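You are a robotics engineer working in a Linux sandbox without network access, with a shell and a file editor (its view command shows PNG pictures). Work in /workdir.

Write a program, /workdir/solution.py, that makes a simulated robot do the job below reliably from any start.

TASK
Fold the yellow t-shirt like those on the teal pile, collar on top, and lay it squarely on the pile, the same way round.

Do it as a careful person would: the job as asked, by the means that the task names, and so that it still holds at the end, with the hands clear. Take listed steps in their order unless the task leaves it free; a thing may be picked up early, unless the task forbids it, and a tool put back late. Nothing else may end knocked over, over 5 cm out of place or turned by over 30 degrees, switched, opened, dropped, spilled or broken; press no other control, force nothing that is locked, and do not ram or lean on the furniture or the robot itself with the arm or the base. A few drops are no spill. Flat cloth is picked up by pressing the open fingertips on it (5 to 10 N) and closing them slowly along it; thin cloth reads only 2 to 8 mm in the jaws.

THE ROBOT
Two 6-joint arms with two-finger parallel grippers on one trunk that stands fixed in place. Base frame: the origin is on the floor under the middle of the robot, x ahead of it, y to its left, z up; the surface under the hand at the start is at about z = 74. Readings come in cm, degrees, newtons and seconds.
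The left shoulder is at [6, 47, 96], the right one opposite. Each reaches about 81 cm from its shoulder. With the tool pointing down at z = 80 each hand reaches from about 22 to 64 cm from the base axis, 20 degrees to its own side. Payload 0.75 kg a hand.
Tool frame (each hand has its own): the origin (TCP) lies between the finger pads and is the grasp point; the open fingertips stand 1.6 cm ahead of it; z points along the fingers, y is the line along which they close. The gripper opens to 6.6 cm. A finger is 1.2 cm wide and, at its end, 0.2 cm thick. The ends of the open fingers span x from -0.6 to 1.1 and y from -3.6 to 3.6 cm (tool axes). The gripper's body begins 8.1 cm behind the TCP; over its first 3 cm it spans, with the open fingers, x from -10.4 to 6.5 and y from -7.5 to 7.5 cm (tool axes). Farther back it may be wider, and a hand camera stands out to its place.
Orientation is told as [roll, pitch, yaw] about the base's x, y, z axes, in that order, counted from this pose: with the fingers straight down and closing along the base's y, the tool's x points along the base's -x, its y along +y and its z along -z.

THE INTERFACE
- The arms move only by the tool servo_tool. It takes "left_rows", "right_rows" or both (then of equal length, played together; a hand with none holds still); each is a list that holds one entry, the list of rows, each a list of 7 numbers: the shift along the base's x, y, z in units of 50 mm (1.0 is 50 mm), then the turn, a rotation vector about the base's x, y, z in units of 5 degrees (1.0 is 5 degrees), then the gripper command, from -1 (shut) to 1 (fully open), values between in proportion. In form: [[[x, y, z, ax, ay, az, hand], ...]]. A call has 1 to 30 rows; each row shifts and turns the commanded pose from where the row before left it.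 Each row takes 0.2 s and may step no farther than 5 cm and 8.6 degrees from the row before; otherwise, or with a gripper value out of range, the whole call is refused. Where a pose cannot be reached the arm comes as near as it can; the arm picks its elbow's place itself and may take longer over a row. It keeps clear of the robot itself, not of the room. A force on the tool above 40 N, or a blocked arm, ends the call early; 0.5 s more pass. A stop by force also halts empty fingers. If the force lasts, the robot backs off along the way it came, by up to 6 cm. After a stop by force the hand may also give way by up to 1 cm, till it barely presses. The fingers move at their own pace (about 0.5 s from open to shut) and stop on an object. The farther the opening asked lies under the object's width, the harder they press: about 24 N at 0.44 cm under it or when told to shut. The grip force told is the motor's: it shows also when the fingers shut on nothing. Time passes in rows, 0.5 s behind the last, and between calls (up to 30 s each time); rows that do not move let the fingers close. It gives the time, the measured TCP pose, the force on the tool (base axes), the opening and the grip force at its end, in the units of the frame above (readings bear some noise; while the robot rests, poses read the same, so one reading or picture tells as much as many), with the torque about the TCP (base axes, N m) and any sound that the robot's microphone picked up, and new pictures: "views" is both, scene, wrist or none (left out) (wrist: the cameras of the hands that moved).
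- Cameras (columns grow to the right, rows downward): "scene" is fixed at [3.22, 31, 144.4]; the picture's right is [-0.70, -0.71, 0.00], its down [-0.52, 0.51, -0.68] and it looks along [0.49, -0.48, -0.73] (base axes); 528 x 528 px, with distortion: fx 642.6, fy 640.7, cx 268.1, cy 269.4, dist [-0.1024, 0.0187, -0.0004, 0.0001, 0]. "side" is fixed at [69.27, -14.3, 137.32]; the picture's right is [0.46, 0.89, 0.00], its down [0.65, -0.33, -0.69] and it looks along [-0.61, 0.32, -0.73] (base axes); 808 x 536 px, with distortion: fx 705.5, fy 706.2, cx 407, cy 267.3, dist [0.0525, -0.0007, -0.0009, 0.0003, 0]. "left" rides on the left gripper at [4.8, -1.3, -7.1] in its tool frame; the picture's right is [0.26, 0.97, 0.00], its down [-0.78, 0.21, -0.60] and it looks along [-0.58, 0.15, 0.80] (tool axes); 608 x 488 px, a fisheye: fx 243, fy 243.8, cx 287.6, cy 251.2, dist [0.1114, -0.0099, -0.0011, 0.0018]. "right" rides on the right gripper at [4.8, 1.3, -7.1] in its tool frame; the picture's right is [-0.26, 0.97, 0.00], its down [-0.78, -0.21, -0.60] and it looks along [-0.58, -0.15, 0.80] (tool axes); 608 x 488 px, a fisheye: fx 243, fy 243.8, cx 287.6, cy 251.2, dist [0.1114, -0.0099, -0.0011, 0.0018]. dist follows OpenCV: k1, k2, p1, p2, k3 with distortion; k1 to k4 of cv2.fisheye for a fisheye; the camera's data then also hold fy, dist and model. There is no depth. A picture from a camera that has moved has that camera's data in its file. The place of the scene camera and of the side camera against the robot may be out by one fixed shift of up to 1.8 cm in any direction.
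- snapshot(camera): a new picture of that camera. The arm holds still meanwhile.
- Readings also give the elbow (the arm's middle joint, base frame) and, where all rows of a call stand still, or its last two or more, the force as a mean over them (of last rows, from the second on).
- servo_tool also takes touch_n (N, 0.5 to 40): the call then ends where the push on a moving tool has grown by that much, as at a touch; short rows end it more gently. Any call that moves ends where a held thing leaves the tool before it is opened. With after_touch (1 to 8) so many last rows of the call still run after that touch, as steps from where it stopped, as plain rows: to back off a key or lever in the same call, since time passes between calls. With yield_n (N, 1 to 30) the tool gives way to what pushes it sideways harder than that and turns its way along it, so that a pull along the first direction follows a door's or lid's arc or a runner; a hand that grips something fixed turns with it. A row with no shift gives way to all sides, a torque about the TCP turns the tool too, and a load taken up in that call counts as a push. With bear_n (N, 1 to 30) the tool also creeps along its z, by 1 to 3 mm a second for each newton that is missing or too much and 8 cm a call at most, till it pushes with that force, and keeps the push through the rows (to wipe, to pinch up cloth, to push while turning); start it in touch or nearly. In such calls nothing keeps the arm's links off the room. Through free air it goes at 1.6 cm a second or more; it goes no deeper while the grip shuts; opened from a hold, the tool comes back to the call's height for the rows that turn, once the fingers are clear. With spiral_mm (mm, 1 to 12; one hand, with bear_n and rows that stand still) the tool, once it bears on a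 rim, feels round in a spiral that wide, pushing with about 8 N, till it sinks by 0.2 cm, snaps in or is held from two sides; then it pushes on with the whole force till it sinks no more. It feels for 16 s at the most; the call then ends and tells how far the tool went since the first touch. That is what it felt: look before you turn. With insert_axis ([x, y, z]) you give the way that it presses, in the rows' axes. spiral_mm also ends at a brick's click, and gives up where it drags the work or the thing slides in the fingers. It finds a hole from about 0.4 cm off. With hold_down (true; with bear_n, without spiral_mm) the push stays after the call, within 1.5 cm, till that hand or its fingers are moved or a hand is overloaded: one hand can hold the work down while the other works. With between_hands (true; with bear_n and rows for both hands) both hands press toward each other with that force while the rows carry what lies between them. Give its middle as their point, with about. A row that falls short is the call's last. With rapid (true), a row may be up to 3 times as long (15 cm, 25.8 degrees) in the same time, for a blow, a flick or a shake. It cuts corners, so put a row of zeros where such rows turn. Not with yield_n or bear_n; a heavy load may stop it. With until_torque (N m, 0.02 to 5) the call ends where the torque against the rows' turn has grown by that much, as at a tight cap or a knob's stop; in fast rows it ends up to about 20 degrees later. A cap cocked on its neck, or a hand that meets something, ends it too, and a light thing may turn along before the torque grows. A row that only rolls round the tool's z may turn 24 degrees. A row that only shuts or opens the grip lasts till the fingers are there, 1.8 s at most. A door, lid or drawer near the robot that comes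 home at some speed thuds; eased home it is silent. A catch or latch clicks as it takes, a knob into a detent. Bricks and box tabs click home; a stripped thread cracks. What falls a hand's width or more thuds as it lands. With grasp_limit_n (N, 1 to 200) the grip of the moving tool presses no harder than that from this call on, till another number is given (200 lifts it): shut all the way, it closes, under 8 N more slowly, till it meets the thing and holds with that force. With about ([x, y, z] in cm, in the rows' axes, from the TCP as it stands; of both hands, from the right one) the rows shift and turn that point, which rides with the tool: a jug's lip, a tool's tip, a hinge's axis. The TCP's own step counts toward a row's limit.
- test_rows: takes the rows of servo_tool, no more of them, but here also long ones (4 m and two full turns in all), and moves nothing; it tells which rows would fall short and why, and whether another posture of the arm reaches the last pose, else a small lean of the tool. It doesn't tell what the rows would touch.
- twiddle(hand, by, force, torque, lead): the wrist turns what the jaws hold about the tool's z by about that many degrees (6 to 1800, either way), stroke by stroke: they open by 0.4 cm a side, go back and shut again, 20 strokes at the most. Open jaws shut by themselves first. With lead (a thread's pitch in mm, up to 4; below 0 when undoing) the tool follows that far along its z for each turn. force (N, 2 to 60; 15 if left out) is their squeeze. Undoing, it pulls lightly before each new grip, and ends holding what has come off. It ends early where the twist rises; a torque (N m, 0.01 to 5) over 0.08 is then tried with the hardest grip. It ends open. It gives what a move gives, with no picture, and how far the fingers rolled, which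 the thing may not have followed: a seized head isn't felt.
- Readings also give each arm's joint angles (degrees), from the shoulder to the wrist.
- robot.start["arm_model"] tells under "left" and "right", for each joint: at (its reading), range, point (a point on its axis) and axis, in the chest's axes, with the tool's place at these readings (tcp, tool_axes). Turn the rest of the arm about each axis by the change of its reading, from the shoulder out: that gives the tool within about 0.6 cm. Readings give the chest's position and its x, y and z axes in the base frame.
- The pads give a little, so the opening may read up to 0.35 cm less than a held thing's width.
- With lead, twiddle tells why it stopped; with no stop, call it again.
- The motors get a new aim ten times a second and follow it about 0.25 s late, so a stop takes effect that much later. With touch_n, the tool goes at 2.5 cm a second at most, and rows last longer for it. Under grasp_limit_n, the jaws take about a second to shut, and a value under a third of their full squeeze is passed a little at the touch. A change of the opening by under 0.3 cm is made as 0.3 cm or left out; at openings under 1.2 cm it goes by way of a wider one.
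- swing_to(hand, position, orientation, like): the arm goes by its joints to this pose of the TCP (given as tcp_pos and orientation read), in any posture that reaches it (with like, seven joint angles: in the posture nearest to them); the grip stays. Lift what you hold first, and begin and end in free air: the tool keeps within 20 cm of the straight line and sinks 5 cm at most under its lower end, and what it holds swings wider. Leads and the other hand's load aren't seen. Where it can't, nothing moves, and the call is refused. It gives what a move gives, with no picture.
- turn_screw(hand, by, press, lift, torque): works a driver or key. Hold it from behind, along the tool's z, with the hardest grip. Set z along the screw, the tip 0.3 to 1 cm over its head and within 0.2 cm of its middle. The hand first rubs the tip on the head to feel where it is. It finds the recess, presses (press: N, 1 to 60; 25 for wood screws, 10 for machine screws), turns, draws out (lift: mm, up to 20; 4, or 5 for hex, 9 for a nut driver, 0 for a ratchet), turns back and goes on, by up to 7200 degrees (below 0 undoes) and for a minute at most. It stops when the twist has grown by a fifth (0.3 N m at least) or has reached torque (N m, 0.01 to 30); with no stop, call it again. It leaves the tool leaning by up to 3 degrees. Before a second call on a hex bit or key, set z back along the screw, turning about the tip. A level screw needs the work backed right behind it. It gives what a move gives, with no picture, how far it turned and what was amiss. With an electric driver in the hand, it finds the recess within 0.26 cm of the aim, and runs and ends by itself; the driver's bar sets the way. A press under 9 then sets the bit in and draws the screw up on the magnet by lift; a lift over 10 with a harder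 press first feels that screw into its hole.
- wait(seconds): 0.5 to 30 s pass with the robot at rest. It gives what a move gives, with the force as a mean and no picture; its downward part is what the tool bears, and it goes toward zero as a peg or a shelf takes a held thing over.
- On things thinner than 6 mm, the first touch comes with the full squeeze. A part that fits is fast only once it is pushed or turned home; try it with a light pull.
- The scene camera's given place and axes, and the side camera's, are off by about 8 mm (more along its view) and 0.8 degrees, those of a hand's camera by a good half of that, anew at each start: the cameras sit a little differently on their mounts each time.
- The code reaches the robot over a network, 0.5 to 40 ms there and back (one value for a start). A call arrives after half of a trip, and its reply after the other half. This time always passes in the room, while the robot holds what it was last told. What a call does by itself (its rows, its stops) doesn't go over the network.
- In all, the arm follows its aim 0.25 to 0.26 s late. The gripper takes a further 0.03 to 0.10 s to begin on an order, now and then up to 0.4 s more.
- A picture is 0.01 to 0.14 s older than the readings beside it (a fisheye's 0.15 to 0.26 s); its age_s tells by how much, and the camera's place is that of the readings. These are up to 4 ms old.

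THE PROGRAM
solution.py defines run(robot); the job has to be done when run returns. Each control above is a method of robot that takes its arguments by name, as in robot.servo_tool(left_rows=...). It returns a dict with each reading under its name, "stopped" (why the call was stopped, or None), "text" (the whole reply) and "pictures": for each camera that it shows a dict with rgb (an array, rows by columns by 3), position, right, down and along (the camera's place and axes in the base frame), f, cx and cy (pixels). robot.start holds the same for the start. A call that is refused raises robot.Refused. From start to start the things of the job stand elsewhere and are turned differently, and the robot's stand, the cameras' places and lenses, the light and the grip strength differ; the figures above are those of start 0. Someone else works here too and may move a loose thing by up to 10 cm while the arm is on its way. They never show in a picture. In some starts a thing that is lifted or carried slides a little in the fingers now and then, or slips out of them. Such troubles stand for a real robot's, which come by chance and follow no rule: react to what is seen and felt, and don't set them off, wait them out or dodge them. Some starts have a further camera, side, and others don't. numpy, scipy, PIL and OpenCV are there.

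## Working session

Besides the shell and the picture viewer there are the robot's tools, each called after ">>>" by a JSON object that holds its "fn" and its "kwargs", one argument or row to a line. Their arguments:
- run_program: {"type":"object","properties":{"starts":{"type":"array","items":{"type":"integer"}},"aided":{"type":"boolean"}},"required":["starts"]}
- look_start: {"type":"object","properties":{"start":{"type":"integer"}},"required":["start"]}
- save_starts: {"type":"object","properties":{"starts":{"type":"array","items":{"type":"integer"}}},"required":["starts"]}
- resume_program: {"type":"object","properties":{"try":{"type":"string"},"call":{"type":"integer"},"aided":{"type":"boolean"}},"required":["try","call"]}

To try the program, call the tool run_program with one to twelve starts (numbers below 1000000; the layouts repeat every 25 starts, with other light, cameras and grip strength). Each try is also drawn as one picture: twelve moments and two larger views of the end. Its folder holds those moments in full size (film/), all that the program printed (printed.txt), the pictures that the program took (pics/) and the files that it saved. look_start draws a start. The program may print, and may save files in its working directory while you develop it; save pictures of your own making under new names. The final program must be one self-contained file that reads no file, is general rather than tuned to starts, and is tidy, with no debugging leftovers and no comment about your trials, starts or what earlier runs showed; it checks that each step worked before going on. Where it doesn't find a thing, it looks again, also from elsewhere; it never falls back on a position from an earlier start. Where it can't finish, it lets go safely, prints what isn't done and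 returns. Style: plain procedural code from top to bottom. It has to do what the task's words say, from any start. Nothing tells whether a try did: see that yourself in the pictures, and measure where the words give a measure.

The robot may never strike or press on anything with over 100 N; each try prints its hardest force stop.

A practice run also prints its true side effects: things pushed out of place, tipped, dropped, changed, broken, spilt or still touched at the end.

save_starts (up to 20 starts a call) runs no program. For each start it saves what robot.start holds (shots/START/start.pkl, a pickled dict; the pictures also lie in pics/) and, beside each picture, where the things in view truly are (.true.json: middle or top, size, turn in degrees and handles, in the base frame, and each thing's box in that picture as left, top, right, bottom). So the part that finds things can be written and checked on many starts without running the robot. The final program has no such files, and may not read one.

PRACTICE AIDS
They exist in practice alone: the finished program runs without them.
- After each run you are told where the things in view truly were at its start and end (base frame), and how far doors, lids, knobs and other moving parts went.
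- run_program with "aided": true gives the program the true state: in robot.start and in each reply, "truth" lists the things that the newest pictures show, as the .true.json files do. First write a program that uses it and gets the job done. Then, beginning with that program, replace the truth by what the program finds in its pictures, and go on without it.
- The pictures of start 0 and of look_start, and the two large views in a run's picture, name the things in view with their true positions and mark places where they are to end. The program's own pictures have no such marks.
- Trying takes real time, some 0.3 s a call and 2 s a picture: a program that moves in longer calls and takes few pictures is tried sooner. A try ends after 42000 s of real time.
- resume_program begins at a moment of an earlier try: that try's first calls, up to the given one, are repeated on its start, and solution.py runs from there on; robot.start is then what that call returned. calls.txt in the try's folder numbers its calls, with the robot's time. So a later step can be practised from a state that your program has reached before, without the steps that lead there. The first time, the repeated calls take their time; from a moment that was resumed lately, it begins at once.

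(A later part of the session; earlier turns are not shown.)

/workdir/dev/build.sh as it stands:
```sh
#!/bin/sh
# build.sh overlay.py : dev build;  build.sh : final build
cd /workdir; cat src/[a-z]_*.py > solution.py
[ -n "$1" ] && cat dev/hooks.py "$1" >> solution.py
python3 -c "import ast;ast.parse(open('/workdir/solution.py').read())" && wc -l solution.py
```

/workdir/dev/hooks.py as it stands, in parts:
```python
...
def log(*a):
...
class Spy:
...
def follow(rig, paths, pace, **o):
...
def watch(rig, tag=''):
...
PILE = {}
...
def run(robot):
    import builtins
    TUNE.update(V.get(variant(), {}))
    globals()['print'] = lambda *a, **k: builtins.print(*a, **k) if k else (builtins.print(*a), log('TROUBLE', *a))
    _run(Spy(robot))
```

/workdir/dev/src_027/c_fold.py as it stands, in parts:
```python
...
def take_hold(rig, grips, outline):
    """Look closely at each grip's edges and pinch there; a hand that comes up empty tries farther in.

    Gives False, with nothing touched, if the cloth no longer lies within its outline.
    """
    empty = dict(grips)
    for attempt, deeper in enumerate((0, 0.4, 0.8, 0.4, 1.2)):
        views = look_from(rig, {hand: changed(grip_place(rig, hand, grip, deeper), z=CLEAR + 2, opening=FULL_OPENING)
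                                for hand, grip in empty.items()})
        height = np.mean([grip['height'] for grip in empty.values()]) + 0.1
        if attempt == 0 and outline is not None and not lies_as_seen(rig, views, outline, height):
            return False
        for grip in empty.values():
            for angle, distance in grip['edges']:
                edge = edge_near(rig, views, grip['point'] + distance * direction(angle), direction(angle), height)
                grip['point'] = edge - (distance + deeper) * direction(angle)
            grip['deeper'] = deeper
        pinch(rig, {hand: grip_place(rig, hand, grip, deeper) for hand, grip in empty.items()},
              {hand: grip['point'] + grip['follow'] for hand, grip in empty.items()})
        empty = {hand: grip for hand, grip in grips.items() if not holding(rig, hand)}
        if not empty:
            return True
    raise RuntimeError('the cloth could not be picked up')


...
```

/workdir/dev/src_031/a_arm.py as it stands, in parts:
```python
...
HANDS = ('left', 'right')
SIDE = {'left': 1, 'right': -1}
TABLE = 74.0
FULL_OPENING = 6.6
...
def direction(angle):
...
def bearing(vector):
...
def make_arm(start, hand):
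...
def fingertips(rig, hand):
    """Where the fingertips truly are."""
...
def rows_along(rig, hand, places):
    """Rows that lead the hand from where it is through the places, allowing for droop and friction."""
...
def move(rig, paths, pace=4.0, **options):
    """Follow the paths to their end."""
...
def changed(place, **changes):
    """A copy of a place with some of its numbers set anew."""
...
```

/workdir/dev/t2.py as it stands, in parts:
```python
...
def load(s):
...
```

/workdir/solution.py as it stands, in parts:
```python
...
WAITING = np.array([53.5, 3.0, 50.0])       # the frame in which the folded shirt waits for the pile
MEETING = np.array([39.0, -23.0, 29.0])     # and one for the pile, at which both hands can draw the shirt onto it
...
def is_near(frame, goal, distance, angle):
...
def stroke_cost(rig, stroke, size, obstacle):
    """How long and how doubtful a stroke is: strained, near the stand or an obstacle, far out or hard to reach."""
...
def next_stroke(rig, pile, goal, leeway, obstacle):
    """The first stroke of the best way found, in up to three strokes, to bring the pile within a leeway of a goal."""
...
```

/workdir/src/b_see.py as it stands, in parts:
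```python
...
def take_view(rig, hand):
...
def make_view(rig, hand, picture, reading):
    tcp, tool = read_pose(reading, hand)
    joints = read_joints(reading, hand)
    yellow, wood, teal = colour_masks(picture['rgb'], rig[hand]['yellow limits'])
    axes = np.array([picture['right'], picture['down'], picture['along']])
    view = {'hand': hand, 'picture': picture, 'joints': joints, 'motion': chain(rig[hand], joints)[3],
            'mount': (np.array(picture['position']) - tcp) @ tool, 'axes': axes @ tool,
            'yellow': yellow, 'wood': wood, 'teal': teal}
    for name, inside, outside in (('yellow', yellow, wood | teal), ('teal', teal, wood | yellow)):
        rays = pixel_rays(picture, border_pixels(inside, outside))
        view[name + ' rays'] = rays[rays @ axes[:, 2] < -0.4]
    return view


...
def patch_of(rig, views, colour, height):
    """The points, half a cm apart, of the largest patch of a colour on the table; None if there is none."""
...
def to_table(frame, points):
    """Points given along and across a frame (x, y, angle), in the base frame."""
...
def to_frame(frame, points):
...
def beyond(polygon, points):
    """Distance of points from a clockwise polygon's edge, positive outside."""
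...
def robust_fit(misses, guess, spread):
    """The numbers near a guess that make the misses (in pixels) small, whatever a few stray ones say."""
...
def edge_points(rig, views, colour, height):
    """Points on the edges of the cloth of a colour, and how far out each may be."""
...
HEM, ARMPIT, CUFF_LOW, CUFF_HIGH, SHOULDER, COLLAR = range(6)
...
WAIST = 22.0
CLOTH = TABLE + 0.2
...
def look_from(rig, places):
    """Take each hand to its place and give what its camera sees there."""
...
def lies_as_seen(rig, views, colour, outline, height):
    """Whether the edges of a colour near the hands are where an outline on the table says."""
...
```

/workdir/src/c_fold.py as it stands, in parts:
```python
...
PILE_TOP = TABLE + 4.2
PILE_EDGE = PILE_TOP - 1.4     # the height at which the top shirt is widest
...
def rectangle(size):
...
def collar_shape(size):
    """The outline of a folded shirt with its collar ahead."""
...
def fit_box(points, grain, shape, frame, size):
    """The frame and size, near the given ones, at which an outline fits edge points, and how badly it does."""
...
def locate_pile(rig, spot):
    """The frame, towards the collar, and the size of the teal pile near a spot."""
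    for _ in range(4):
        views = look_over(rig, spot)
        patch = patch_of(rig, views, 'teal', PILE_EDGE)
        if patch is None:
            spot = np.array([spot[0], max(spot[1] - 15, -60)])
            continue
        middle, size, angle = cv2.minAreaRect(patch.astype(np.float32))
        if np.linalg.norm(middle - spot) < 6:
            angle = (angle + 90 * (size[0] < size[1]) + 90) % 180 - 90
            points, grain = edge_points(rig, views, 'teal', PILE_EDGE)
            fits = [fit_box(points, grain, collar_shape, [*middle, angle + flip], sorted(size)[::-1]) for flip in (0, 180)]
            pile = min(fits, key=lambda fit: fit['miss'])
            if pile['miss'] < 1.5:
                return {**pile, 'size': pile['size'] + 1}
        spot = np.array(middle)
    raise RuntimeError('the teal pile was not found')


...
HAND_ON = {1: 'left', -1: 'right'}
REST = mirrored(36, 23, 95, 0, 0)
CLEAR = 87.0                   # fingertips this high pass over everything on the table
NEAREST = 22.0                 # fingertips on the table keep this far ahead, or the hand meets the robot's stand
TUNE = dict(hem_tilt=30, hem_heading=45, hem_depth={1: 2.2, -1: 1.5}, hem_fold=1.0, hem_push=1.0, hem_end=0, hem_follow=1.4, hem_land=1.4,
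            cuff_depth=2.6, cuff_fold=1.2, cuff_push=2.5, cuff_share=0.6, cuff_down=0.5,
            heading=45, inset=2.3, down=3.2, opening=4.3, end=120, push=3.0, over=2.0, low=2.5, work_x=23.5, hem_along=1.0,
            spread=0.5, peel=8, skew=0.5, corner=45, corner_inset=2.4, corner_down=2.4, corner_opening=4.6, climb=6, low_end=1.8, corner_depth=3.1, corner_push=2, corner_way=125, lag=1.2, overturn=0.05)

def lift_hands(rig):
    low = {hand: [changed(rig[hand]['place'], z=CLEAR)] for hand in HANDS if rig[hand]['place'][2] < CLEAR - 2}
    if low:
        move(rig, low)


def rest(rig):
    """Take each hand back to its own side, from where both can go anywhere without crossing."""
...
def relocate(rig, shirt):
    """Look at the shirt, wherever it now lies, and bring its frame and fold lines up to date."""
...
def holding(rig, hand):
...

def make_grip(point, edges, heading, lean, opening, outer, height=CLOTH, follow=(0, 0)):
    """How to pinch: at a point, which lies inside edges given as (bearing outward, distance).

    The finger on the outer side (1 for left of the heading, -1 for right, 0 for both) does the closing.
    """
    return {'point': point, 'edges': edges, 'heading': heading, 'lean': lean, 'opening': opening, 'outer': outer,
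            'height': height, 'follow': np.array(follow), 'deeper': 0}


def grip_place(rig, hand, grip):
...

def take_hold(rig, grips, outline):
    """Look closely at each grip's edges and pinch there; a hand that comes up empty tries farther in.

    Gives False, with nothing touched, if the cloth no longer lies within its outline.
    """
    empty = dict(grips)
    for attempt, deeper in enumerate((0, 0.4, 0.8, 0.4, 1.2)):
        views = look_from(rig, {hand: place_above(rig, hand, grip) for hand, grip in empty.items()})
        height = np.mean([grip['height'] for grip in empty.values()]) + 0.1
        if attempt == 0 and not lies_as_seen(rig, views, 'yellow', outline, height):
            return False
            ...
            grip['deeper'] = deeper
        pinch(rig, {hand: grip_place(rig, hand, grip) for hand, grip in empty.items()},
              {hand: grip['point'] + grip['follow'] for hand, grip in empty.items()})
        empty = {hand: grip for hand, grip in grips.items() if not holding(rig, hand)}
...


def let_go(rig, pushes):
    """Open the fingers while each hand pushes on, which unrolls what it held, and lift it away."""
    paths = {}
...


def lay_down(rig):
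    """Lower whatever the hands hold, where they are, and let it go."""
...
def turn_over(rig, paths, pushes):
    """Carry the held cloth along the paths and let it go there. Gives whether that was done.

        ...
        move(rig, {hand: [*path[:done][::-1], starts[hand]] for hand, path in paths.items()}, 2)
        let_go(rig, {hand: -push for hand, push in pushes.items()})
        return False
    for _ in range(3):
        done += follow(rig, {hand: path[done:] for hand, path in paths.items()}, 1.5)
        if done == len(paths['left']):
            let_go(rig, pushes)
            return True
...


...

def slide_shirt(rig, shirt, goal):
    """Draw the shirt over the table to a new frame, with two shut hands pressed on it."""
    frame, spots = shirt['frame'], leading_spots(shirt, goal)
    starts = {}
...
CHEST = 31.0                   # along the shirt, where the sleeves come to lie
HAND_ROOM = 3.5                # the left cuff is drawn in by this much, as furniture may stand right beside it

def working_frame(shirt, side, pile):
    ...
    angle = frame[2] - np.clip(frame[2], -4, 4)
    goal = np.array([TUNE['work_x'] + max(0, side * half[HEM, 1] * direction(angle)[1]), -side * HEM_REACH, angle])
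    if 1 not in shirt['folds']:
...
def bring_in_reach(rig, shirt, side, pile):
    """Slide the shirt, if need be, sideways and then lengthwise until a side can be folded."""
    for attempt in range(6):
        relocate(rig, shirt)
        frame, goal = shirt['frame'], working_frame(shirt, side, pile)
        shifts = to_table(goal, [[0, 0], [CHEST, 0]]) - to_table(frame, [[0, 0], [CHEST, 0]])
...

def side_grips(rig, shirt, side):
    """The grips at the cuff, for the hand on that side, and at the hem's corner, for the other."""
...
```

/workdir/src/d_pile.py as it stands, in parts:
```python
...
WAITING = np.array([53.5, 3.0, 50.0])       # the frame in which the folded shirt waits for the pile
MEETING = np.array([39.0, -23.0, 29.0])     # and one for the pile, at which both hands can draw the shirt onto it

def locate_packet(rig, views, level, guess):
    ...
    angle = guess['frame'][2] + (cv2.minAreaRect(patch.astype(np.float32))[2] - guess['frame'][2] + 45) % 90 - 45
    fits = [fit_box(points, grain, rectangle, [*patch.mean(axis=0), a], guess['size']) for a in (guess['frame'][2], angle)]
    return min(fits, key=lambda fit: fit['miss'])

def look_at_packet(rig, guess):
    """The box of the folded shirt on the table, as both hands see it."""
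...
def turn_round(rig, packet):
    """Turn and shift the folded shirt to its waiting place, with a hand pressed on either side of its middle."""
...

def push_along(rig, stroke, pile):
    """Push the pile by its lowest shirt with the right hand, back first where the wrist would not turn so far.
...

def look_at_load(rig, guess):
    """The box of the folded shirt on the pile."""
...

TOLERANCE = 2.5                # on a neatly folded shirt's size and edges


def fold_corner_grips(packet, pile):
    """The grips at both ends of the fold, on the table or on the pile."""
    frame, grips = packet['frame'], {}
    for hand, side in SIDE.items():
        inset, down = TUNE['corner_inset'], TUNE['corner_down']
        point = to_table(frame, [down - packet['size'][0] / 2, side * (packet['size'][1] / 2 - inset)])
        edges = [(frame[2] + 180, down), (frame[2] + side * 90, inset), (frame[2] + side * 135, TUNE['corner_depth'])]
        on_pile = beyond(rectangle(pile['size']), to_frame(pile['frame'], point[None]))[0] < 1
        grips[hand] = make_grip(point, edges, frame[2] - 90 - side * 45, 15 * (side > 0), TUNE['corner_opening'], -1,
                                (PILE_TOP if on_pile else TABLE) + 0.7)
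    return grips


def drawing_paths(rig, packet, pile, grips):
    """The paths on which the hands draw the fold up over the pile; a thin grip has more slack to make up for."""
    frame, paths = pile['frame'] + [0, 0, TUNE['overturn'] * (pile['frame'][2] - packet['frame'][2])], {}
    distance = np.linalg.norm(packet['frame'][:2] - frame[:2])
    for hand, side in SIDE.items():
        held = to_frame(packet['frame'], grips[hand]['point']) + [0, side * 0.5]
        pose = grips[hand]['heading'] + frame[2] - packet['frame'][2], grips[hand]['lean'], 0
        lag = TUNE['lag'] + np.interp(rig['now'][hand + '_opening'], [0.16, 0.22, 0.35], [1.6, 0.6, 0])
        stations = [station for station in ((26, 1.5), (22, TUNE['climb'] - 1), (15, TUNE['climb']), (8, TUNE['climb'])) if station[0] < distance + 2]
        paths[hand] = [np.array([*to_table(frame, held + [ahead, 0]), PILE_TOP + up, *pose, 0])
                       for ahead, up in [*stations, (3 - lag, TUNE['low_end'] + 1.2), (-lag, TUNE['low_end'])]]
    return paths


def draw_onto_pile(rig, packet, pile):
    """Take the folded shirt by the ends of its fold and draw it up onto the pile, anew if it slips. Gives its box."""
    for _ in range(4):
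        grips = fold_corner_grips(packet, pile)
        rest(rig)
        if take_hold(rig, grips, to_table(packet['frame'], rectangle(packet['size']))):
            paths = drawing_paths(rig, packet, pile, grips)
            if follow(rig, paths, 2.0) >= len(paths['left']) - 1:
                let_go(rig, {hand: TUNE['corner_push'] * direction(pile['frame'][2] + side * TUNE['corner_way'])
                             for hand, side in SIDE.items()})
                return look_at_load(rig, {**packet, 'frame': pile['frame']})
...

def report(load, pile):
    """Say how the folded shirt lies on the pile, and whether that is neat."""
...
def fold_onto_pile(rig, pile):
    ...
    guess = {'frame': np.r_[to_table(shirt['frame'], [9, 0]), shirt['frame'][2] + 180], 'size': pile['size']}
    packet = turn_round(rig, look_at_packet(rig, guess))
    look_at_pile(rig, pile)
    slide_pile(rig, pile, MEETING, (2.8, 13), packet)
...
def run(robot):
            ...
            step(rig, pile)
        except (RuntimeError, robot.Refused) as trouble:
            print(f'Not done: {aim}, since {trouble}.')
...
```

```bash
cd /workdir && rm -rf dev/src_034 && cp -r src dev/src_034 && python3 - <<'EOF'
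import re
def sub(path, old, new):
    s = open(path).read(); assert s.count(old) == 1, (path, old, s.count(old)); open(path, 'w').write(s.replace(old, new))
def between(path, start, end, new):
    s = open(path).read(); i = s.index(start); j = s.index(end, i) if end else len(s); open(path, 'w').write(s[:i] + new + s[j:])
B, C, D = 'src/b_see.py', 'src/c_fold.py', 'src/d_pile.py'
sub(B, "('teal', teal, wood | yellow)", "('teal', teal, wood)")
between(C, "TUNE = dict(", "\n\ndef lift_hands", "")
sub(C, """            fits = [fit_box(points, grain, collar_shape, [*middle, angle + flip], sorted(size)[::-1]) for flip in (0, 180)]
""", """            fits = [fit_box(points, grain, collar_shape, [*middle, angle + flip], sorted(size, reverse=True))
                    for flip in (0, 180)]
""")
sub(C, "def take_hold(rig, grips, outline):", "def take_hold(rig, grips, outline=None):")
sub(C, "        if attempt == 0 and not lies_as_seen(", "        if attempt == 0 and outline is not None and not lies_as_seen(")
sub(C, "        if done == len(paths['left']):\n", "        if all(done == len(path) for path in paths.values()):\n")
sub(C, """        let_go(rig, {hand: -push for hand, push in pushes.items()})
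        return False""", """        let_go(rig, {hand: -pushes[hand] for hand in paths})
        return False""")
sub(C, "            let_go(rig, pushes)\n", "            let_go(rig, {hand: pushes[hand] for hand in paths})\n")
sub(C, "    goal = np.array([TUNE['work_x'] + max(", "    goal = np.array([NEAREST + 1.5 + max(")
sub(C, """    for attempt in range(6):
        relocate(rig, shirt)
        frame, goal""", """    for attempt in range(6):
        frame, goal""")
sub(C, """        slide_shirt(rig, shirt, goal)
    raise""", """        slide_shirt(rig, shirt, goal)
        relocate(rig, shirt)
    raise""")
between(C, "def side_grips(", None, '''def cuff_grip(shirt, side):
    """The grip across the cuff, a little above its middle."""
    frame, half = shirt['frame'], shirt['half']
    heading = frame[2] + side * bearing(half[CUFF_HIGH] - half[CUFF_LOW])
    point = to_table(frame, (0.4 * half[CUFF_LOW] + 0.6 * half[CUFF_HIGH]) * [1, side])
    point -= CUFF_DEPTH * direction(heading + side * 90)
    return make_grip(point, [(heading + side * 90, CUFF_DEPTH)], heading, 20 * (side > 0), CUFF_DEPTH + 1, side)


def hem_grip(rig, shirt, side):
    """The grip at the hem's corner, aslant so that the other side's arm gets there past the stand."""
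    frame, depth = shirt['frame'], HEM_DEPTH[side]
    point = to_table(frame, [1, side * (shirt['half'][HEM, 1] - depth)])
    point += max(0, NEAREST - point[0]) * direction(frame[2])
    for heading in -side * np.arange(45, 66, 2):
        opening = min((depth + 0.7) / direction(heading - frame[2])[0], FULL_OPENING)
        grip = make_grip(point, [(frame[2] + side * 90, depth)], heading, -25, opening, side,
                         slide=1.4 * direction(frame[2]))
        if grip_place(rig, HAND_ON[-side], grip)[4] > -30:
            break
    return grip


def side_paths(rig, shirt, side, grips, edge):
    """The arcs on which the hands turn a side over a line that lies at a distance from the shirt's middle."""
    frame, paths = shirt['frame'], {}
    for hand, grip in grips.items():
        start = rig[hand]['place'][3:6]
        if hand == HAND_ON[side]:
            slack, ahead, height, swing = 1.2, -0.5, 1.6 + 0.7 * (-side in shirt['folds']), 0.8
            end = np.array([2 * frame[2] - start[0], 8, 0])
        else:
            slack, ahead, height, swing = 1.0, 1.4, 1.5, 1.0
            end = np.array([0, -12, side * 30])
        along, across = to_frame(frame, grip['point'])
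        radius = side * across - edge - slack - 0.9 * grip['deeper']
        paths[hand] = []
        for angle in (50, 70, 90, 110, 130, 150, 165, 180):
            inward, up = radius * (direction(angle) * [-1, 1] + [1, 0])
            x, y = to_table(frame, [along + ahead, across - side * inward])
            pose = start + (end - start) * min((angle - 30) / 120, 1)
            paths[hand].append(np.array([max(x, NEAREST), y, CLOTH + height + swing * up, *pose, 0]))
    return paths


def side_grips(rig, shirt, side):
    return {HAND_ON[side]: cuff_grip(shirt, side), HAND_ON[-side]: hem_grip(rig, shirt, side)}


def turn_side_over(rig, shirt, side, grips, edge):
    """Carry what the grips hold of a side over its fold line. Gives whether that was done."""
    inward = direction(shirt['frame'][2] - side * 90)
    pushes = {HAND_ON[side]: 3.2 * inward, HAND_ON[-side]: inward}
    return turn_over(rig, side_paths(rig, shirt, side, grips, edge), pushes)


def tuck_in(rig, shirt, side, edge):
    """Make sure that a folded side ends at its line; a hem corner or a cuff that lies beyond is folded in anew."""
    for _ in range(4):
        views = relocate(rig, shirt)
        frame, patch = shirt['frame'], patch_of(rig, views, 'yellow', CLOTH)
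        tip = patch[np.argsort(patch @ direction(frame[2] + side * 90))[-8:]].mean(axis=0)
        along, across = to_frame(frame, tip)
        if side * across < edge + 2.2:
            return
        hand, corner = (HAND_ON[side], CUFF_HIGH) if along > WAIST else (HAND_ON[-side], HEM)
        grip = side_grips(rig, shirt, side)[hand]
        shifted = {**grip, 'point': grip['point'] + tip - to_table(frame, shirt['half'][corner] * [1, side])}
        rest(rig)
        take_hold(rig, {hand: shifted})
        turn_side_over(rig, shirt, side, {hand: grip}, edge)
    raise RuntimeError(f'the {HAND_ON[side]} side sticks out')


def fold_side(rig, shirt, side, pile):
    """Turn one side of the shirt, with its sleeve, over onto the back."""
    edge = pile['size'][1] / 2
    for _ in range(4):
        bring_in_reach(rig, shirt, side, pile)
        grips = side_grips(rig, shirt, side)
        rest(rig)
        if take_hold(rig, grips, shirt['outline']) and turn_side_over(rig, shirt, side, grips, edge):
            shirt['folds'][side] = np.full(3, edge - 0.3)
            tuck_in(rig, shirt, side, edge)
            return
        relocate(rig, shirt)
    raise RuntimeError(f'the {HAND_ON[side]} side could not be folded in')


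def fold_sides(rig, shirt, pile):
    """Fold both sides in, first the one that is in reach, which leaves a strip."""
    relocate(rig, shirt)
    first = -1 if shirt['frame'][1] > 0.5 else 1
    for side in (first, -first):
        fold_side(rig, shirt, side, pile)


# ---------------------------------------------------------------- the fold in half

def shoulder_grips(shirt):
    """The grips that take each shoulder together with the side folded onto it."""
    frame, half, grips = shirt['frame'], shirt['half'], {}
    inset, down = 2.3, 3.2
    for hand, side in SIDE.items():
        across = shirt['folds'][side][2] - inset
        along = np.interp(across, half[[COLLAR, SHOULDER], 1], half[[COLLAR, SHOULDER], 0]) - down
        edges = [(frame[2], down), (frame[2] + side * 90, inset), (frame[2], down)]
        grips[hand] = make_grip(to_table(frame, [along, side * across]), edges, frame[2] - side * 45, 35, 4.3, side,
                                CLOTH + 0.2)
    return grips


def peeling_paths(frame, grips):
    """The low paths on which the hands bring the shoulders to the hem, turning as the cloth does."""
    paths = {}
    for hand, side in SIDE.items():
        along, across = to_frame(frame, grips[hand]['point']) + [0, side * 0.5]
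        landing = max(0, NEAREST - frame[0]) + 2 + grips[hand]['deeper']
        stations = ((along - 0.5, 3.3, 45), (along - 3, 5.5, 45), (along - 8, 8, 65), (along - 20, 8, 90),
                    (landing + 9, 7, 120), (landing + 3.5, 5, 120), (landing, 2.5, 120))
        paths[hand] = [np.array([*to_table(frame, [ahead, across]), CLOTH + up, frame[2] - side * heading, 35, 0, 0])
                       for ahead, up, heading in stations]
    return paths


def fold_in_half(rig, shirt):
    """Take the strip by its shoulders and peel the chest over onto the lower half, which brings the collar on top."""
    for _ in range(4):
        frame, grips = shirt['frame'], shoulder_grips(shirt)
        pushes = {hand: 3 * direction(frame[2] + side * 165) for hand, side in SIDE.items()}
        if take_hold(rig, grips, shirt['outline']) and turn_over(rig, peeling_paths(frame, grips), pushes):
            return
        relocate(rig, shirt)
    raise RuntimeError('the shirt could not be folded in half')
''')
sub(C, "HAND_ROOM = 3.5 ", "CUFF_DEPTH = 2.6               # how far inside the edge the cuff is pinched\nHEM_DEPTH = {1: 2.2, -1: 1.5}  # and the hem's corner, on the left and on the right\nHAND_ROOM = 3.5 ")
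sub(C, "height=CLOTH, follow=(0, 0)):", "height=CLOTH, slide=(0, 0)):")
sub(C, "'follow': np.array(follow)", "'slide': np.array(slide)")
sub(C, "grip['follow']", "grip['slide']")
sub(C, "    The finger on the outer side (1 for left of the heading, -1 for right, 0 for both) does the closing.\n",
       "    The finger on the outer side (1 for left of the heading, -1 for right) does the closing, while the hand slides.\n")

sub(D, "MEETING = np.array([39.0,", "MEETING = np.array([39.7,")
sub(D, """    fits = [fit_box(points, grain, rectangle, [*patch.mean(axis=0), a], guess['size']) for a in (guess['frame'][2], angle)]
""", """    fits = [fit_box(points, grain, rectangle, [*patch.mean(axis=0), start], guess['size'])
            for start in (guess['frame'][2], angle)]
""")
between(D, "def push_along(", "def look_at_load", '''def come_down_beside(rig, place, heading):
    """Lower the right hand by feel beside the pile, farther back if it meets anything. Gives where it got down."""
    for back in (0, 2.5, 5):
        low = place - np.r_[back * direction(heading), np.zeros(5)]
        move(rig, {'right': [changed(low, z=CLEAR + 2), changed(low, z=PILE_TOP + 2)]})
        if follow(rig, {'right': [low]}, 2, touch_n=14) or fingertips(rig, 'right')[2] < TABLE + 2:
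            return low
        lift_hands(rig)
    raise RuntimeError('the fingers found no room beside the pile')


def push_along(rig, stroke, pile):
    """Push the pile by its lowest shirt with the right hand, back first where the wrist would not turn so far.

    Before the first touch it makes sure that the pile lies as seen, and notes that as its home.
    """
    twists = stroke['headings'] - bearing((stroke['tips'] - rig['right']['points'][1, :2]).T)
    about = 180 * np.sign(twists[0]) if np.abs(twists).max() > 155 else 0
    path = [np.array([*tip, TABLE + 1.1, heading - about, -20 if about else 20, 0, FULL_OPENING])
            for tip, heading in zip(stroke['tips'], stroke['headings'])]
    after = path[-1] - np.r_[2 * direction(stroke['headings'][-1]), np.zeros(5)]
    if 'home' not in pile:
        views = look_from(rig, {'right': changed(path[0], z=CLEAR + 2)})
        if not lies_as_seen(rig, views, 'teal', to_table(pile['frame'], rectangle(pile['size'] - 1)), PILE_EDGE):
            return
        pile['home'] = pile['frame']
    path[0] = come_down_beside(rig, path[0], stroke['headings'][0])
    follow(rig, {'right': [*path, path[-1], after, changed(after, z=CLEAR + 2)]}, 2.0)
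    pile['frame'] = stroke['frames'][-1]


''')
between(D, "TOLERANCE = 2.5", "def report", '''TOLERANCE = 2.5                # on a neatly folded shirt's size and edges
# The fold's way onto the pile: how far it is short of its place, and how high over the pile.
CLIMB = ((27.5, 1.5), (23.5, 5), (16.5, 6), (9, 6))
LANDING = ((3, 4.2), (0, 3.4), (0, 1.8))


def fold_corner_grips(packet, pile):
    """The grips at both ends of the fold, on the table or on the pile."""
    frame, grips, inset = packet['frame'], {}, 2.4
    for hand, side in SIDE.items():
        point = to_table(frame, (packet['size'] / 2 - inset) * [-1, side])
        edges = [(frame[2] + 180, inset), (frame[2] + side * 90, inset), (frame[2] + side * 135, 1.3 * inset)]
        on_pile = beyond(rectangle(pile['size']), to_frame(pile['frame'], point[None]))[0] < 1
        grips[hand] = make_grip(point, edges, frame[2] - 90 - side * 45, 15 * (side > 0), 4.6, -1,
                                (PILE_TOP if on_pile else TABLE) + 0.7)
    return grips


def draw_fold(rig, packet, pile, grips, stations):
    """Draw the held fold through stations over the pile. Gives whether both hands still hold it.

    The cloth trails the hands a little, and the more so the thinner their grip.
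    """
    frame, paths = pile['frame'] + [0, 0, 0.05 * (pile['frame'][2] - packet['frame'][2])], {}
    for hand, side in SIDE.items():
        lag = np.interp(rig['now'][hand + '_opening'], [0.16, 0.22, 0.35], [2.8, 1.8, 1.2])
        held = to_frame(packet['frame'], grips[hand]['point']) + [-lag, side * 0.5]
        pose = grips[hand]['heading'] + frame[2] - packet['frame'][2], grips[hand]['lean'], 0
        paths[hand] = [np.array([*to_table(frame, held + [ahead, 0]), PILE_TOP + up, *pose, 0])
                       for ahead, up in stations]
    follow(rig, paths, 1.4)
    return all(holding(rig, hand) for hand in HANDS)


def follow_pile(rig, pile):
    """Bring the pile's place up to date from its near end, which the hands see below them while they hold the fold."""
    rig['now'] = rig['robot'].wait(seconds=0.5)
    points, grain = edge_points(rig, [take_view(rig, hand) for hand in HANDS], 'teal', PILE_EDGE)
    outline, angle = collar_shape(pile['size'] - 1), pile['frame'][2]

    def misses(middle):
        return beyond(outline, to_frame(np.r_[middle, angle], points)) / grain

    if len(points) > 100:
        pile['frame'] = np.r_[robust_fit(misses, pile['frame'][:2], 3), angle]


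def draw_onto_pile(rig, packet, pile):
    """Take the folded shirt by the ends of its fold and draw it up onto the pile, anew if it slips. Gives its box."""
    for _ in range(4):
        grips = fold_corner_grips(packet, pile)
        distance = np.linalg.norm(packet['frame'][:2] - pile['frame'][:2])
        climb = [station for station in CLIMB[:-1] if station[0] < distance + 3.5] + [CLIMB[-1]] * (distance > 5)
        rest(rig)
        if take_hold(rig, grips, to_table(packet['frame'], rectangle(packet['size']))):
            if climb and draw_fold(rig, packet, pile, grips, climb):
                follow_pile(rig, pile)
            if all(holding(rig, hand) for hand in HANDS) and draw_fold(rig, packet, pile, grips, LANDING):
                let_go(rig, {hand: 2 * direction(pile['frame'][2] + side * 125) for hand, side in SIDE.items()})
                return look_at_load(rig, {**packet, 'frame': pile['frame']})
            lay_down(rig)
        packet = look_at_packet(rig, packet)
    raise RuntimeError('the folded shirt could not be drawn onto the pile')


''')
sub(D, """    packet = turn_round(rig, look_at_packet(rig, guess))
""", """    packet = look_at_packet(rig, guess)
    if np.abs(packet['size'] - pile['size']).max() > 2 * TOLERANCE:
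        raise RuntimeError('the shirt did not come to the size of those on the pile')
    packet = turn_round(rig, packet)
""")
EOF
sed -i 's/TUNE.update(V.get(variant(), {}))/globals().update(V.get(variant(), {}))/' dev/hooks.py
cat >> dev/hooks.py <<'EOF'
_follow_pile = follow_pile
def follow_pile(rig, pile):
    old = pile['frame'].copy(); _follow_pile(rig, pile); PILE.update(frame=pile['frame']); log('FOLLOW', to_frame(old, pile['frame'][:2])); watch(rig, 'high')
EOF
dev/build.sh && python3 dev/lint.py x; grep -n "TUNE" src/*.py; cat dev/t16.py
```

```text
1231 solution.py
unused count in follow
unused vote in share_of
unused rig in edge_points
unused colour in edge_points
unused height in edge_points
unused middle in rough_frame
unused x in finger_rays
unused y in finger_rays
unused x in mirrored
unused y in mirrored
unused z in mirrored
unused heading in mirrored
unused lean in mirrored
unused offset in survey
unused points in locate_pile
unused grain in locate_pile
unused creep in press_down
unused rises in press_down
unused points in pinch
unused pushes in turn_over
unused starts in turn_over
unused spot in slide_shirt
unused heading in slide_shirt
unused count in slide_shirt
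unused across in peeling_paths
unused points in locate_packet
unused grain in locate_packet
unused height in look_at_packet
unused ahead in look_at_packet
unused heading in look_at_packet
unused spot in turn_round
unused poses in turn_round
unused side in turn_round
unused rim in stroke_cost
unused about in push_along
unused held in draw_fold
unused pose in draw_fold
never used ['ARMPIT', 'run']
long []
exec(open('/workdir/solution.py').read())
L=pickle.load(open('dev/layouts.pkl','rb')); rig=pickle.load(open('runs/022_start1/pile.pkl','rb'))['rig']
size=np.array([22.9,18.9]); pk={'frame':WAITING,'size':np.array([21.5,19.5])}; rng=np.random.default_rng(1)
for s in map(int,sys.argv[1:]):
    f,p=L[s]; out=[]; t=time.time()
    nearest = p[0] - np.abs(direction(p[2])) @ size / 2; home=p+[np.clip(STAND + 1 - nearest, 0, 1.5), 0, 0]
    pile={'frame':p,'size':size}
    for b,lee,ob in ((MEETING,(2.8,13),pk),(home,(1.6,9),None)):
        S=[]
        while not is_near(pile['frame'],b,*np.multiply(lee,1+.08*len(S))) and len(S)<9:
            S.append(next_stroke(rig,pile,b,np.r_[lee[0],lee],ob)); pile['frame']=S[-1]['frames'][-1]+rng.normal(0,1,3)*[.7,.7,2.5]
        out.append(' + '.join(f"{k['frames'][-1].round()} s{k['strain']:.1f} f{(stroke_cost(rig,k,size,ob)-25-k['length']-15*k['strain']**2):.0f}" for k in S))
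    print(s,p.round(),' | '.join(out).replace('f-0','').replace('f0','').replace('.]',']').replace('. ',' '),round(time.time()-t,1))
```

```bash
cd /workdir && sed -i 's/climb = \[station for station in CLIMB\[:-1\] if station\[0\] < distance + 3.5\] + \[CLIMB\[-1\]\] \* (distance > 5)/climb = [station for station in CLIMB if station[0] < distance + 3.5]/; s/except (RuntimeError, robot.Refused) as trouble/except (RuntimeError, ValueError, robot.Refused) as trouble/' src/d_pile.py && dev/build.sh dev/e17.py && (python3 dev/t16.py $(seq 0 12) > /tmp/a.txt & python3 dev/t16.py $(seq 13 24) > /tmp/b.txt; wait; cat /tmp/a.txt /tmp/b.txt)
```

```text
1354 solution.py
0 [ 37. -42.   2.] [ 39 -35 -33] s0.6  + [ 40 -23  29] s0.7 f2 | [ 44 -43  -2] s0.2  + [ 37 -42   3] s0.1  11.2
1 [ 49. -31.   4.] [ 54 -44  36] s0.3  + [ 40 -23  30] s0.0  | [ 44 -31  17] s0.2  + [ 49 -31   5] s0.4 f1 10.4
2 [ 40. -40. -19.] [ 39 -23  26] s0.3  + [ 39 -28  42] s0.5 f9 + [ 41 -26  46] s0.2  + [ 40 -23  30] s0.4  | [ 43 -33 -19] s0.6  + [ 40 -40 -20] s0.0  25.0
3 [ 42. -37.  -1.] [ 39 -23  28] s0.3  | [ 42 -37  -0] s0.3  6.1
4 [ 35. -32.  -9.] [ 39 -17 -23] s0.1 f8 + [ 40 -23  26] s0.9 f60 | [ 41 -32  -5] s0.4  + [ 35 -32 -11] s0.2  12.2
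5 [ 38. -38.   2.] [ 39 -32 -23] s0.5  + [ 39 -23  28] s0.8 f5 | [ 42 -38  -5] s0.3  + [ 38 -38   2] s0.5  11.8
6 [ 50. -36. -14.] [ 51 -45  22] s0.5  + [ 40 -23  29] s0.0  | [ 44 -36   3] s0.2  + [ 50 -36 -13] s0.5 f2 10.3
7 [ 39. -39.   9.] [ 40 -33 -25] s0.7 f2 + [ 40 -23  29] s0.7 f4 | [ 45 -39  -1] s0.2  + [ 39 -40   8] s0.2 f5 11.3
8 [ 43. -33.  -7.] [ 41 -23  31] s0.5  | [ 43 -33  -6] s0.4  6.2
9 [ 47. -40.  29.] [ 49 -39  30] s0.0  + [ 40 -23  28] s0.0  | [ 44 -34  20] s0.0  + [ 49 -46  17] s0.0  + [ 47 -40  29] s0.2  12.6
10 [ 30. -40.   2.] [ 33 -61  14] s0.1 f17 + [ 37 -43 -39] s0.4 f14 + [ 41 -23  32] s0.5  | [ 42 -42 -25] s0.3  + [ 32 -39   2] s0.5 f11 12.4
11 [ 40. -30. -10.] [ 39 -23  28] s0.7 f2 | [ 40 -30  -9] s0.6 f1 6.1
12 [ 49. -36. -15.] [ 49 -47  11] s0.3  + [ 40 -23  30] s0.1  | [ 46 -19  36] s0.1 f1 + [ 49 -36 -16] s0.4  8.3
13 [ 36. -35. -19.] [ 37 -20  12] s0.3 f5 + [ 39 -23  29] s0.5 f9 | [ 36 -19  19] s0.3  + [ 36 -35 -18] s0.3  13.4
14 [ 41. -47.  17.] [ 40 -33 -14] s0.3  + [ 39 -23  26] s0.5  | [ 41 -38 -15] s0.3  + [ 40 -47  18] s0.5  10.6
15 [ 37. -47. -20.] [ 41 -32 -12] s0.1  + [ 38 -21  23] s0.4  + [ 39 -23  29] s0.2  | [ 40 -38 -27] s0.5  + [ 39 -42 -34] s0.2  + [ 37 -47 -21] s0.4  18.4
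16 [ 42. -33. -20.] [ 41 -23  30] s0.6  | [ 42 -33 -19] s0.6 f1 6.3
17 [ 45. -43. -26.] [ 40 -41 -24] s0.1  + [ 40 -23  30] s0.4  | [ 44 -31  30] s0.0  + [ 45 -43 -27] s0.6 f1 10.8
18 [ 47. -32. -18.] [ 46 -41   9] s0.4  + [ 40 -23  30] s0.2  | [ 46 -40  12] s0.1  + [ 47 -32 -17] s0.4  11.0
19 [ 36. -32.  35.] [ 40 -40  15] s0.3 f3 + [ 40 -31 -21] s0.6  + [ 40 -23  29] s0.8 f6 | [ 42 -28  22] s0.2  + [ 36 -32  33] s0.3 f14 14.9
20 [ 51. -40.  21.] [ 46 -31  42] s0.3  + [ 40 -23  30] s0.2  | [ 43 -27  39] s0.2  + [ 50 -40  23] s0.1  11.1
21 [ 36. -42.  10.] [ 38 -32 -38] s0.6 f10 + [ 39 -23  27] s0.8 f5 | [ 43 -41  -5] s0.2  + [ 36 -42  11] s0.4  10.9
22 [ 39. -40.  13.] [ 40 -31 -24] s0.6  + [ 39 -23  28] s0.7 f4 | [ 45 -39  11] s0.1  + [ 39 -41  12] s0.0 f3 + [ 40 -39  12] s0.4  + [ 40 -40  10] s0.0  14.7
23 [ 41. -47. -13.] [ 39 -23  24] s0.2  | [ 41 -47 -12] s0.2  5.0
24 [ 35. -34. -28.] [ 37 -18  13] s0.3 f13 + [ 38 -24  30] s0.5 f6 | [ 38 -35 -29] s0.7 f2 + [ 35 -33 -27] s0.1 f7 11.8
```

```bash
cd /workdir && cat > dev/t23.py <<'EOF'
exec(open('/workdir/solution.py').read())
L=pickle.load(open('dev/layouts.pkl','rb')); rig=pickle.load(open('runs/022_start1/pile.pkl','rb'))['rig']
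size=np.array([22.9,18.9]); pk={'frame':WAITING,'size':np.array([21.5,19.5])}
MEETING[0]=float(sys.argv[1])
for s in map(int,sys.argv[2:]):
  for seed in range(4):
    rng=np.random.default_rng(seed)
    f,p=L[s]; pile={'frame':p+rng.normal(0,1,3)*[.4,.4,1.5],'size':size}; S=[]; lee=(2.8,13)
    while not is_near(pile['frame'],MEETING,*np.multiply(lee,1+.1*len(S))) and len(S)<9:
        S.append(next_stroke(rig,pile,MEETING,np.r_[lee[0],lee],pk)); pile['frame']=S[-1]['frames'][-1]+rng.normal(0,1,3)*[.7,.7,2.5]
    print(s,p.round(),' + '.join(f"{k['frames'][-1].round()} s{k['strain']:.1f} f{(stroke_cost(rig,k,size,pk)-25-k['length']-15*k['strain']**2):.0f}" for k in S).replace('f-0','').replace('f0','').replace('.]',']').replace('. ',' '))
EOF
python3 dev/t23.py 39.7 4 13 24 19 > /tmp/a.txt & python3 dev/t23.py 39.0 4 13 24 19 > /tmp/b.txt; wait; cat /tmp/a.txt; echo; cat /tmp/b.txt
```

```text
4 [ 35. -32.  -9.] [ 39 -17 -22] s0.1 f9 + [ 40 -24  28] s1.0 f21
4 [ 35. -32.  -9.] [ 39 -17 -22] s0.1 f11 + [ 39 -23  28] s0.9 f26
4 [ 35. -32.  -9.] [ 36 -28 -23] s0.5 f4 + [ 35 -16  21] s0.5 f14 + [ 39 -24  30] s0.1 f27
4 [ 35. -32.  -9.] [ 38 -18  -9] s0.0 f12 + [ 39 -24  28] s0.9 f22
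13 [ 36. -35. -19.] [ 37 -20  13] s0.3 f4 + [ 39 -24  29] s0.5 f2
13 [ 36. -35. -19.] [ 37 -19  13] s0.3 f7 + [ 38 -24  30] s0.4 f6
13 [ 36. -35. -19.] [ 37 -20  11] s0.3 f5 + [ 38 -24  30] s0.4 f4
13 [ 36. -35. -19.] [ 39 -32 -30] s0.3  + [ 39 -23  27] s0.8 f6
24 [ 35. -34. -28.] [ 37 -18  14] s0.3 f12 + [ 39 -23  30] s0.4 f7
24 [ 35. -34. -28.] [ 37 -18  14] s0.3 f14 + [ 39 -23  30] s0.3 f10
24 [ 35. -34. -28.] [ 37 -19  12] s0.3 f13 + [ 38 -24  30] s0.3 f9
24 [ 35. -34. -28.] [ 38 -19  14] s0.3 f10 + [ 39 -23  29] s0.5 f4
19 [ 36. -32.  35.] [ 40 -40  16] s0.3 f3 + [ 40 -32 -20] s0.6  + [ 40 -23  30] s0.8 f5
19 [ 36. -32.  35.] [ 40 -46  -2] s0.3 f3 + [ 41 -34 -13] s0.1  + [ 39 -23  28] s0.5 
19 [ 36. -32.  35.] [ 40 -41  14] s0.3 f3 + [ 39 -30 -32] s0.7 f5 + [ 39 -22  26] s1.0 f11
19 [ 36. -32.  35.] [ 43 -39  52] s0.2 f12 + [ 47 -35  35] s0.4  + [ 39 -24  28] s0.1 

4 [ 35. -32.  -9.] [ 37 -18  -2] s0.1 f9 + [ 38 -24  28] s0.7 f16
4 [ 35. -32.  -9.] [ 37 -17  -2] s0.1 f11 + [ 38 -24  30] s0.6 f16
4 [ 35. -32.  -9.] [ 37 -18  -1] s0.1 f11 + [ 37 -24  30] s0.5 f14
4 [ 35. -32.  -9.] [ 36 -19  10] s0.2 f5 + [ 37 -24  29] s0.5 f5
13 [ 36. -35. -19.] [ 37 -20  13] s0.3 f4 + [ 38 -23  29] s0.6 f2
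13 [ 36. -35. -19.] [ 36 -19  22] s0.3 f2 + [ 38 -24  30] s0.1 f5
13 [ 36. -35. -19.] [ 36 -20  21] s0.3  + [ 37 -24  30] s0.1 f9
13 [ 36. -35. -19.] [ 36 -19  24] s0.3 f1 + [ 38 -24  30] s0.2 f2
24 [ 35. -34. -28.] [ 37 -19  14] s0.3 f11 + [ 39 -23  29] s0.4 f7
24 [ 35. -34. -28.] [ 36 -19  20] s0.4 f8 + [ 38 -24  30] s0.2 f7
24 [ 35. -34. -28.] [ 36 -19  18] s0.4 f6 + [ 38 -24  30] s0.2 f8
24 [ 35. -34. -28.] [ 37 -20  20] s0.4 f4 + [ 38 -24  29] s0.4 
19 [ 36. -32.  35.] [ 40 -40  16] s0.3 f3 + [ 40 -33 -13] s0.5  + [ 39 -23  30] s0.6 f1
19 [ 36. -32.  35.] [ 40 -46  -2] s0.3 f3 + [ 41 -34 -13] s0.1  + [ 39 -23  28] s0.5 
19 [ 36. -32.  35.] [ 40 -41  14] s0.3 f3 + [ 38 -30 -23] s0.6  + [ 38 -23  27] s0.9 f9
19 [ 36. -32.  35.] [ 43 -39  52] s0.2 f12 + [ 47 -35  38] s0.3  + [ 38 -23  28] s0.1 
```

```bash
cd /workdir && cat > dev/e23.py <<'EOF'
def run(robot):
    rig = {'robot': Spy(robot), 'now': robot.start, **{hand: make_arm(robot.start, hand) for hand in HANDS}}
    move(rig, {'left': [REST['left']], 'right': [np.array([36, -40, 92, -12, 0, 0, 0])]})
    move(rig, {'left': [np.array([34, -15, 88, -90, 15, 0, 0])]})
    for y in (-20, -23.5):
      for z in (80, 81):
        out = []
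        for heading in (-112, -104, -94, -84, -72):
            best = None
            for x in np.arange(29, 20, -1.0):
                trail = rig['left']['trail'].copy()
                rows = rows_along(rig, 'left', [np.array([x, y, z, heading, 15, 0, 0])]); rig['left']['trail'] = trail
                t = robot.test_rows(left_rows=[rows.tolist()])['text']
                if 'short' in t: break
                best = x
            out.append(f'{heading}:{best}')
        print(y, z, out, t[:150].replace('\n', ' '), flush=True)
EOF
dev/build.sh dev/e23.py
```

```text
1370 solution.py
```

>>> {"fn": "run_program", "kwargs": {
  "starts": [23],
  "aided": true
}}

```text
start 23: the program ran to its end; ended at 9 s after 182 calls; force stops 0; side effects: none; picture: runs/035_start23/film.png
truly, at the start (base frame, cm): yellow t-shirt middle [41.4, 2.0, 74.2], its own corners (two of the hem, then the upper outer ends) [[18.1, -14.4, 74.2], [18.5, 18.9, 74.2], [53.2, 27.1, 74.3], [52.6, -23.4, 74.3]], the middle of its top edge [61.7, 1.7, 74.2], 100% lying open; folded teal t-shirt middle [41.4, -46.9, 77.1], turned -103.0 degrees; folded teal t-shirt middle [42.1, -48.2, 75.0], turned -106.0 degrees
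truly, at the end (base frame, cm): yellow t-shirt middle [41.4, 2.0, 74.2], its own corners (two of the hem, then the upper outer ends) [[18.1, -14.4, 74.2], [18.5, 18.9, 74.2], [53.2, 27.1, 74.3], [52.6, -23.4, 74.3]], the middle of its top edge [61.7, 1.7, 74.2], 100% lying open; folded teal t-shirt middle [41.4, -46.9, 77.1], turned -103.0 degrees; folded teal t-shirt middle [42.1, -48.2, 75.0], turned -106.0 degrees
-20 80 ['-112:21.0', '-104:21.0', '-94:21.0', '-84:21.0', '-72:21.0'] every row is in reach
-20 81 ['-112:21.0', '-104:21.0', '-94:21.0', '-84:21.0', '-72:21.0'] every row is in reach
-23.5 80 ['-112:21.0', '-104:21.0', '-94:21.0', '-84:21.0', '-72:22.0'] left hand would fall short: row 1 (row 1: the arm would meet the robot's body; short by 0.4 cm and 0.0 degrees; no clear posture reaches the last pose
-23.5 81 ['-112:21.0', '-104:21.0', '-94:21.0', '-84:21.0', '-72:21.0'] every row is in reach
```

```bash
cd /workdir && grep -B3 -A3 "TEXT" runs/031_start114/log.txt | cut -c1-210; python3 - <<'EOF'
import pickle, numpy as np, glob
np.set_printoptions(precision=1, suppress=True, linewidth=200)
for f in sorted(glob.glob('/workdir/runs/031_start*/top0_1.pkl')):
    d = pickle.load(open(f, 'rb')); print(f[-14:-11], d['rig']['left']['flaws'], d['rig']['right']['flaws'][6:])
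EOF
```

```text
#35 t=37.5 real=46 r [ 55.1 -15.1  87.   25.    1.5   0.    0. ] d=[-0.2 -0.2 -0.5] F=[-8.2, -4.4, -0.4] o=0.0 g=18.7 
#36 t=38.7 real=47 l [ 26.3 -10.9  76.2 -85.   20.    0.    0. ] d=[0.  0.3 0.1] F=[0.7, -2.1, 2.2] o=0.0 g=18.8 
#36 t=38.7 real=47 r [ 54.9 -15.2  76.2  25.    1.5   0.    0. ] d=[-0.2 -0.3  0.1] F=[-0.1, -0.1, 2.1] o=0.0 g=18.6 
   TEXT 37 1 None left hand out of reach, approached as far as the arm can: row 1 (row 1: the arm would meet the robot's body; short by 0.9 cm and 1.0 degrees)
   TEXT 38 1 None left hand out of reach, approached as far as the arm can: row 1 (row 1: the arm would meet the robot's body; short by 1.6 cm and 0.0 degrees)
#38 t=40.2 real=56 l [ 26.3 -10.9  74.4 -85.   20.    0.    0. ] d=[-0.   0.5  1.4] F=[-1.6, 5.1, 1.5] o=0.0 g=19.5 
#38 t=40.2 real=56 r [ 54.9 -15.2  74.4  25.    1.5   0.    0. ] d=[0.1 0.1 0.4] F=[-9.7, -7.3, 5.6] o=0.0 g=18.7 
#39 t=41.7 real=79 l [ 26.3 -10.9  74.4 -85.   20.    0.    0. ] d=[0.  0.4 0.4] F=[-1.8, 4.6, 4.7] o=0.0 g=18.8 bear
--
#189 t=267.4 real=1650 l [ 43.7  -0.7  78.  -80.6  15.    0.    0. ] d=[-0.1  1.  -1.5] F=[1.1, -2.1, -2.7] o=0.44 g=24.7 
#189 t=267.4 real=1650 r [54.3 -7.6 78.   9.4 10.5  0.   0. ] d=[-0.5 -0.1 -1.4] F=[6.2, 6.3, -3.2] o=0.37 g=24.6 
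HELD {'left': (0.44, [43.7, -0.2]), 'right': (0.37, [54.3, -7.4])}
   TEXT 190 24 None left hand out of reach, approached as far as the arm can: row 24 (row 24: the arm would meet the robot's body; short by 0.4 cm and 0.0 degrees)
#190 t=272.8 real=1809 l [  26.4  -23.2   80.  -103.8   15.     0.     0. ] d=[0.7 0.1 0.7] F=[2.2, -1.5, 1.6] o=0.44 g=24.5 
#190 t=272.8 real=1809 r [ 33.9 -34.9  80.  -13.8   0.    0.    0. ] d=[0.  0.4 1.2] F=[4.1, 3.0, -1.4] o=0.37 g=24.4 
  truth held 191 {'centre': [36.2, -25.3, 79.4], 'top_z': 81.9, 'own_corners': [[45.4, -18.6, 79.1], [47.0, -23.3, 78.9], [33.9, -20.1, 80.4], [35.3, -28.1, 78.8]], 'lies_open': 0.29, 'neck': [43.8, -19.9, 79.9
  teal [([37.4, -24.8], 32.0), ([38.8, -24.7], 28.0)]
   TEXT 192 1 None left hand out of reach, approached as far as the arm can: row 1 (row 1: the arm would meet the robot's body; short by 1.1 cm and 2.0 degrees)
#193 t=275.6 real=1891 l [  24.6  -22.4   87.  -103.8   15.     0.     2.6] d=[-0.1  0.5 -3.2] F=[3.6, -8.2, -2.3] o=2.62 g=0.0 
#193 t=275.6 real=1891 r [ 33.8 -36.9  87.  -13.8   0.    0.    2.6] d=[-0.9 -0.4 -0.9] F=[-0.2, 0.6, -2.8] o=2.58 g=0.0 
#194 t=279.8 real=1896 l [36.  23.  95.   0.   0.   0.   6.6] d=[-0.  -0.2  1.1] F=[4.4, -4.4, 0.5] o=6.6 g=0.1 
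100 [-0.2 -0.5 -0.1 -0.1  0.   0.2 -0.1 -0.1 -1.6 -1.1  0.1 -2.9  0.   1.6 -1.8] [ 1.6 -0.5  0.2 -3.9 -1.8 -2.7  0.2  0.2 -0.5]
102 [-0.4 -0.5 -0.1  0.1  0.1 -0.5 -0.4 -1.6 -0.6  0.3  1.8 -0.8  1.1  1.2 -1.4] [-0.5 -1.1  0.7  1.2  0.6 -3.4  0.5  0.4 -0.5]
105 [ 0.1 -0.3  0.1 -0.1 -0.5 -1.3 -1.1 -0.2 -0.6  2.5 -0.1 -2.4  0.   0.5 -0.9] [-0.6 -1.   0.7 -0.4 -0.6 -2.3  0.2  0.3 -0.5]
106 [-0.8  0.5 -0.2 -0.1 -0.3 -0.4  0.4 -0.2 -0.4 -3.1  0.9  1.1  0.3  0.5 -1. ] [ 2.7  0.2 -0.2 -6.6 -2.4  0.1 -0.7  1.3 -0.5]
107 [-0.3  0.1 -0.3 -0.   0.3 -0.2 -0.5 -0.3 -1.1  0.8  1.1  0.9  0.2  1.1 -1.2] [ 0.9 -0.2 -0.2 -3.5  0.2 -1.8 -0.2  0.6  0.2]
108 [-0.  -0.  -0.2 -0.1  0.   0.5 -2.3 -0.8 -1.   4.7  1.8  4.7  0.1  1.2 -0.5] [ 0.9 -1.2  0.6 -3.4 -1.3  1.   0.5  0.5 -0.2]
109 [-0.3 -0.6 -0.3 -0.3  0.   0.5  1.2 -1.2 -1.3  0.  -3.4  1.6  0.6  1.4 -1.4] [-0.1 -0.4  0.9 -3.7  0.4 -2.2 -0.3  0.3  0.3]
111 [-0.1 -0.  -0.4  0.3  0.2  0.3  0.5  0.2 -0.2 -4.4  0.8  0.3 -0.1  0.5 -0.1] [ 0.1 -0.7  0.4  1.3 -2.3 -3.   0.2  0.3 -0. ]
113 [-0.3 -0.3 -0.  -0.4 -0.2  0.3 -0.6 -1.  -1.2  2.3 -0.5 -1.9  0.8  1.  -1.3] [-0.3 -1.2  0.3 -1.  -1.1 -0.  -0.1  1.4 -0.6]
114 [ 0.2 -0.3 -0.1 -0.2 -0.2  0.6 -2.5 -0.5  1.   3.3  2.5  0.2 -0.2 -0.2 -0. ] [-1.6 -1.7  0.6  7.  -1.6 -0.9  0.3  0.6 -0.4]
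116 [ 0.  -0.5 -0.1  0.6 -0.   0.  -0.  -0.2 -1.2 -0.2 -0.9 -4.6 -0.1  1.  -0.5] [ 0.4 -0.9  0.1 -1.7 -1.6 -2.9  0.3  0.3 -0.4]
123 [ 0.4  0.6  0.1  0.   0.3  0.2 -1.  -0.7 -0.6  1.9 -0.3 -4.3  0.4  0.9 -1.8] [-2.  -0.7  0.5  4.1  0.2 -0.6  0.   0.  -0.5]
```

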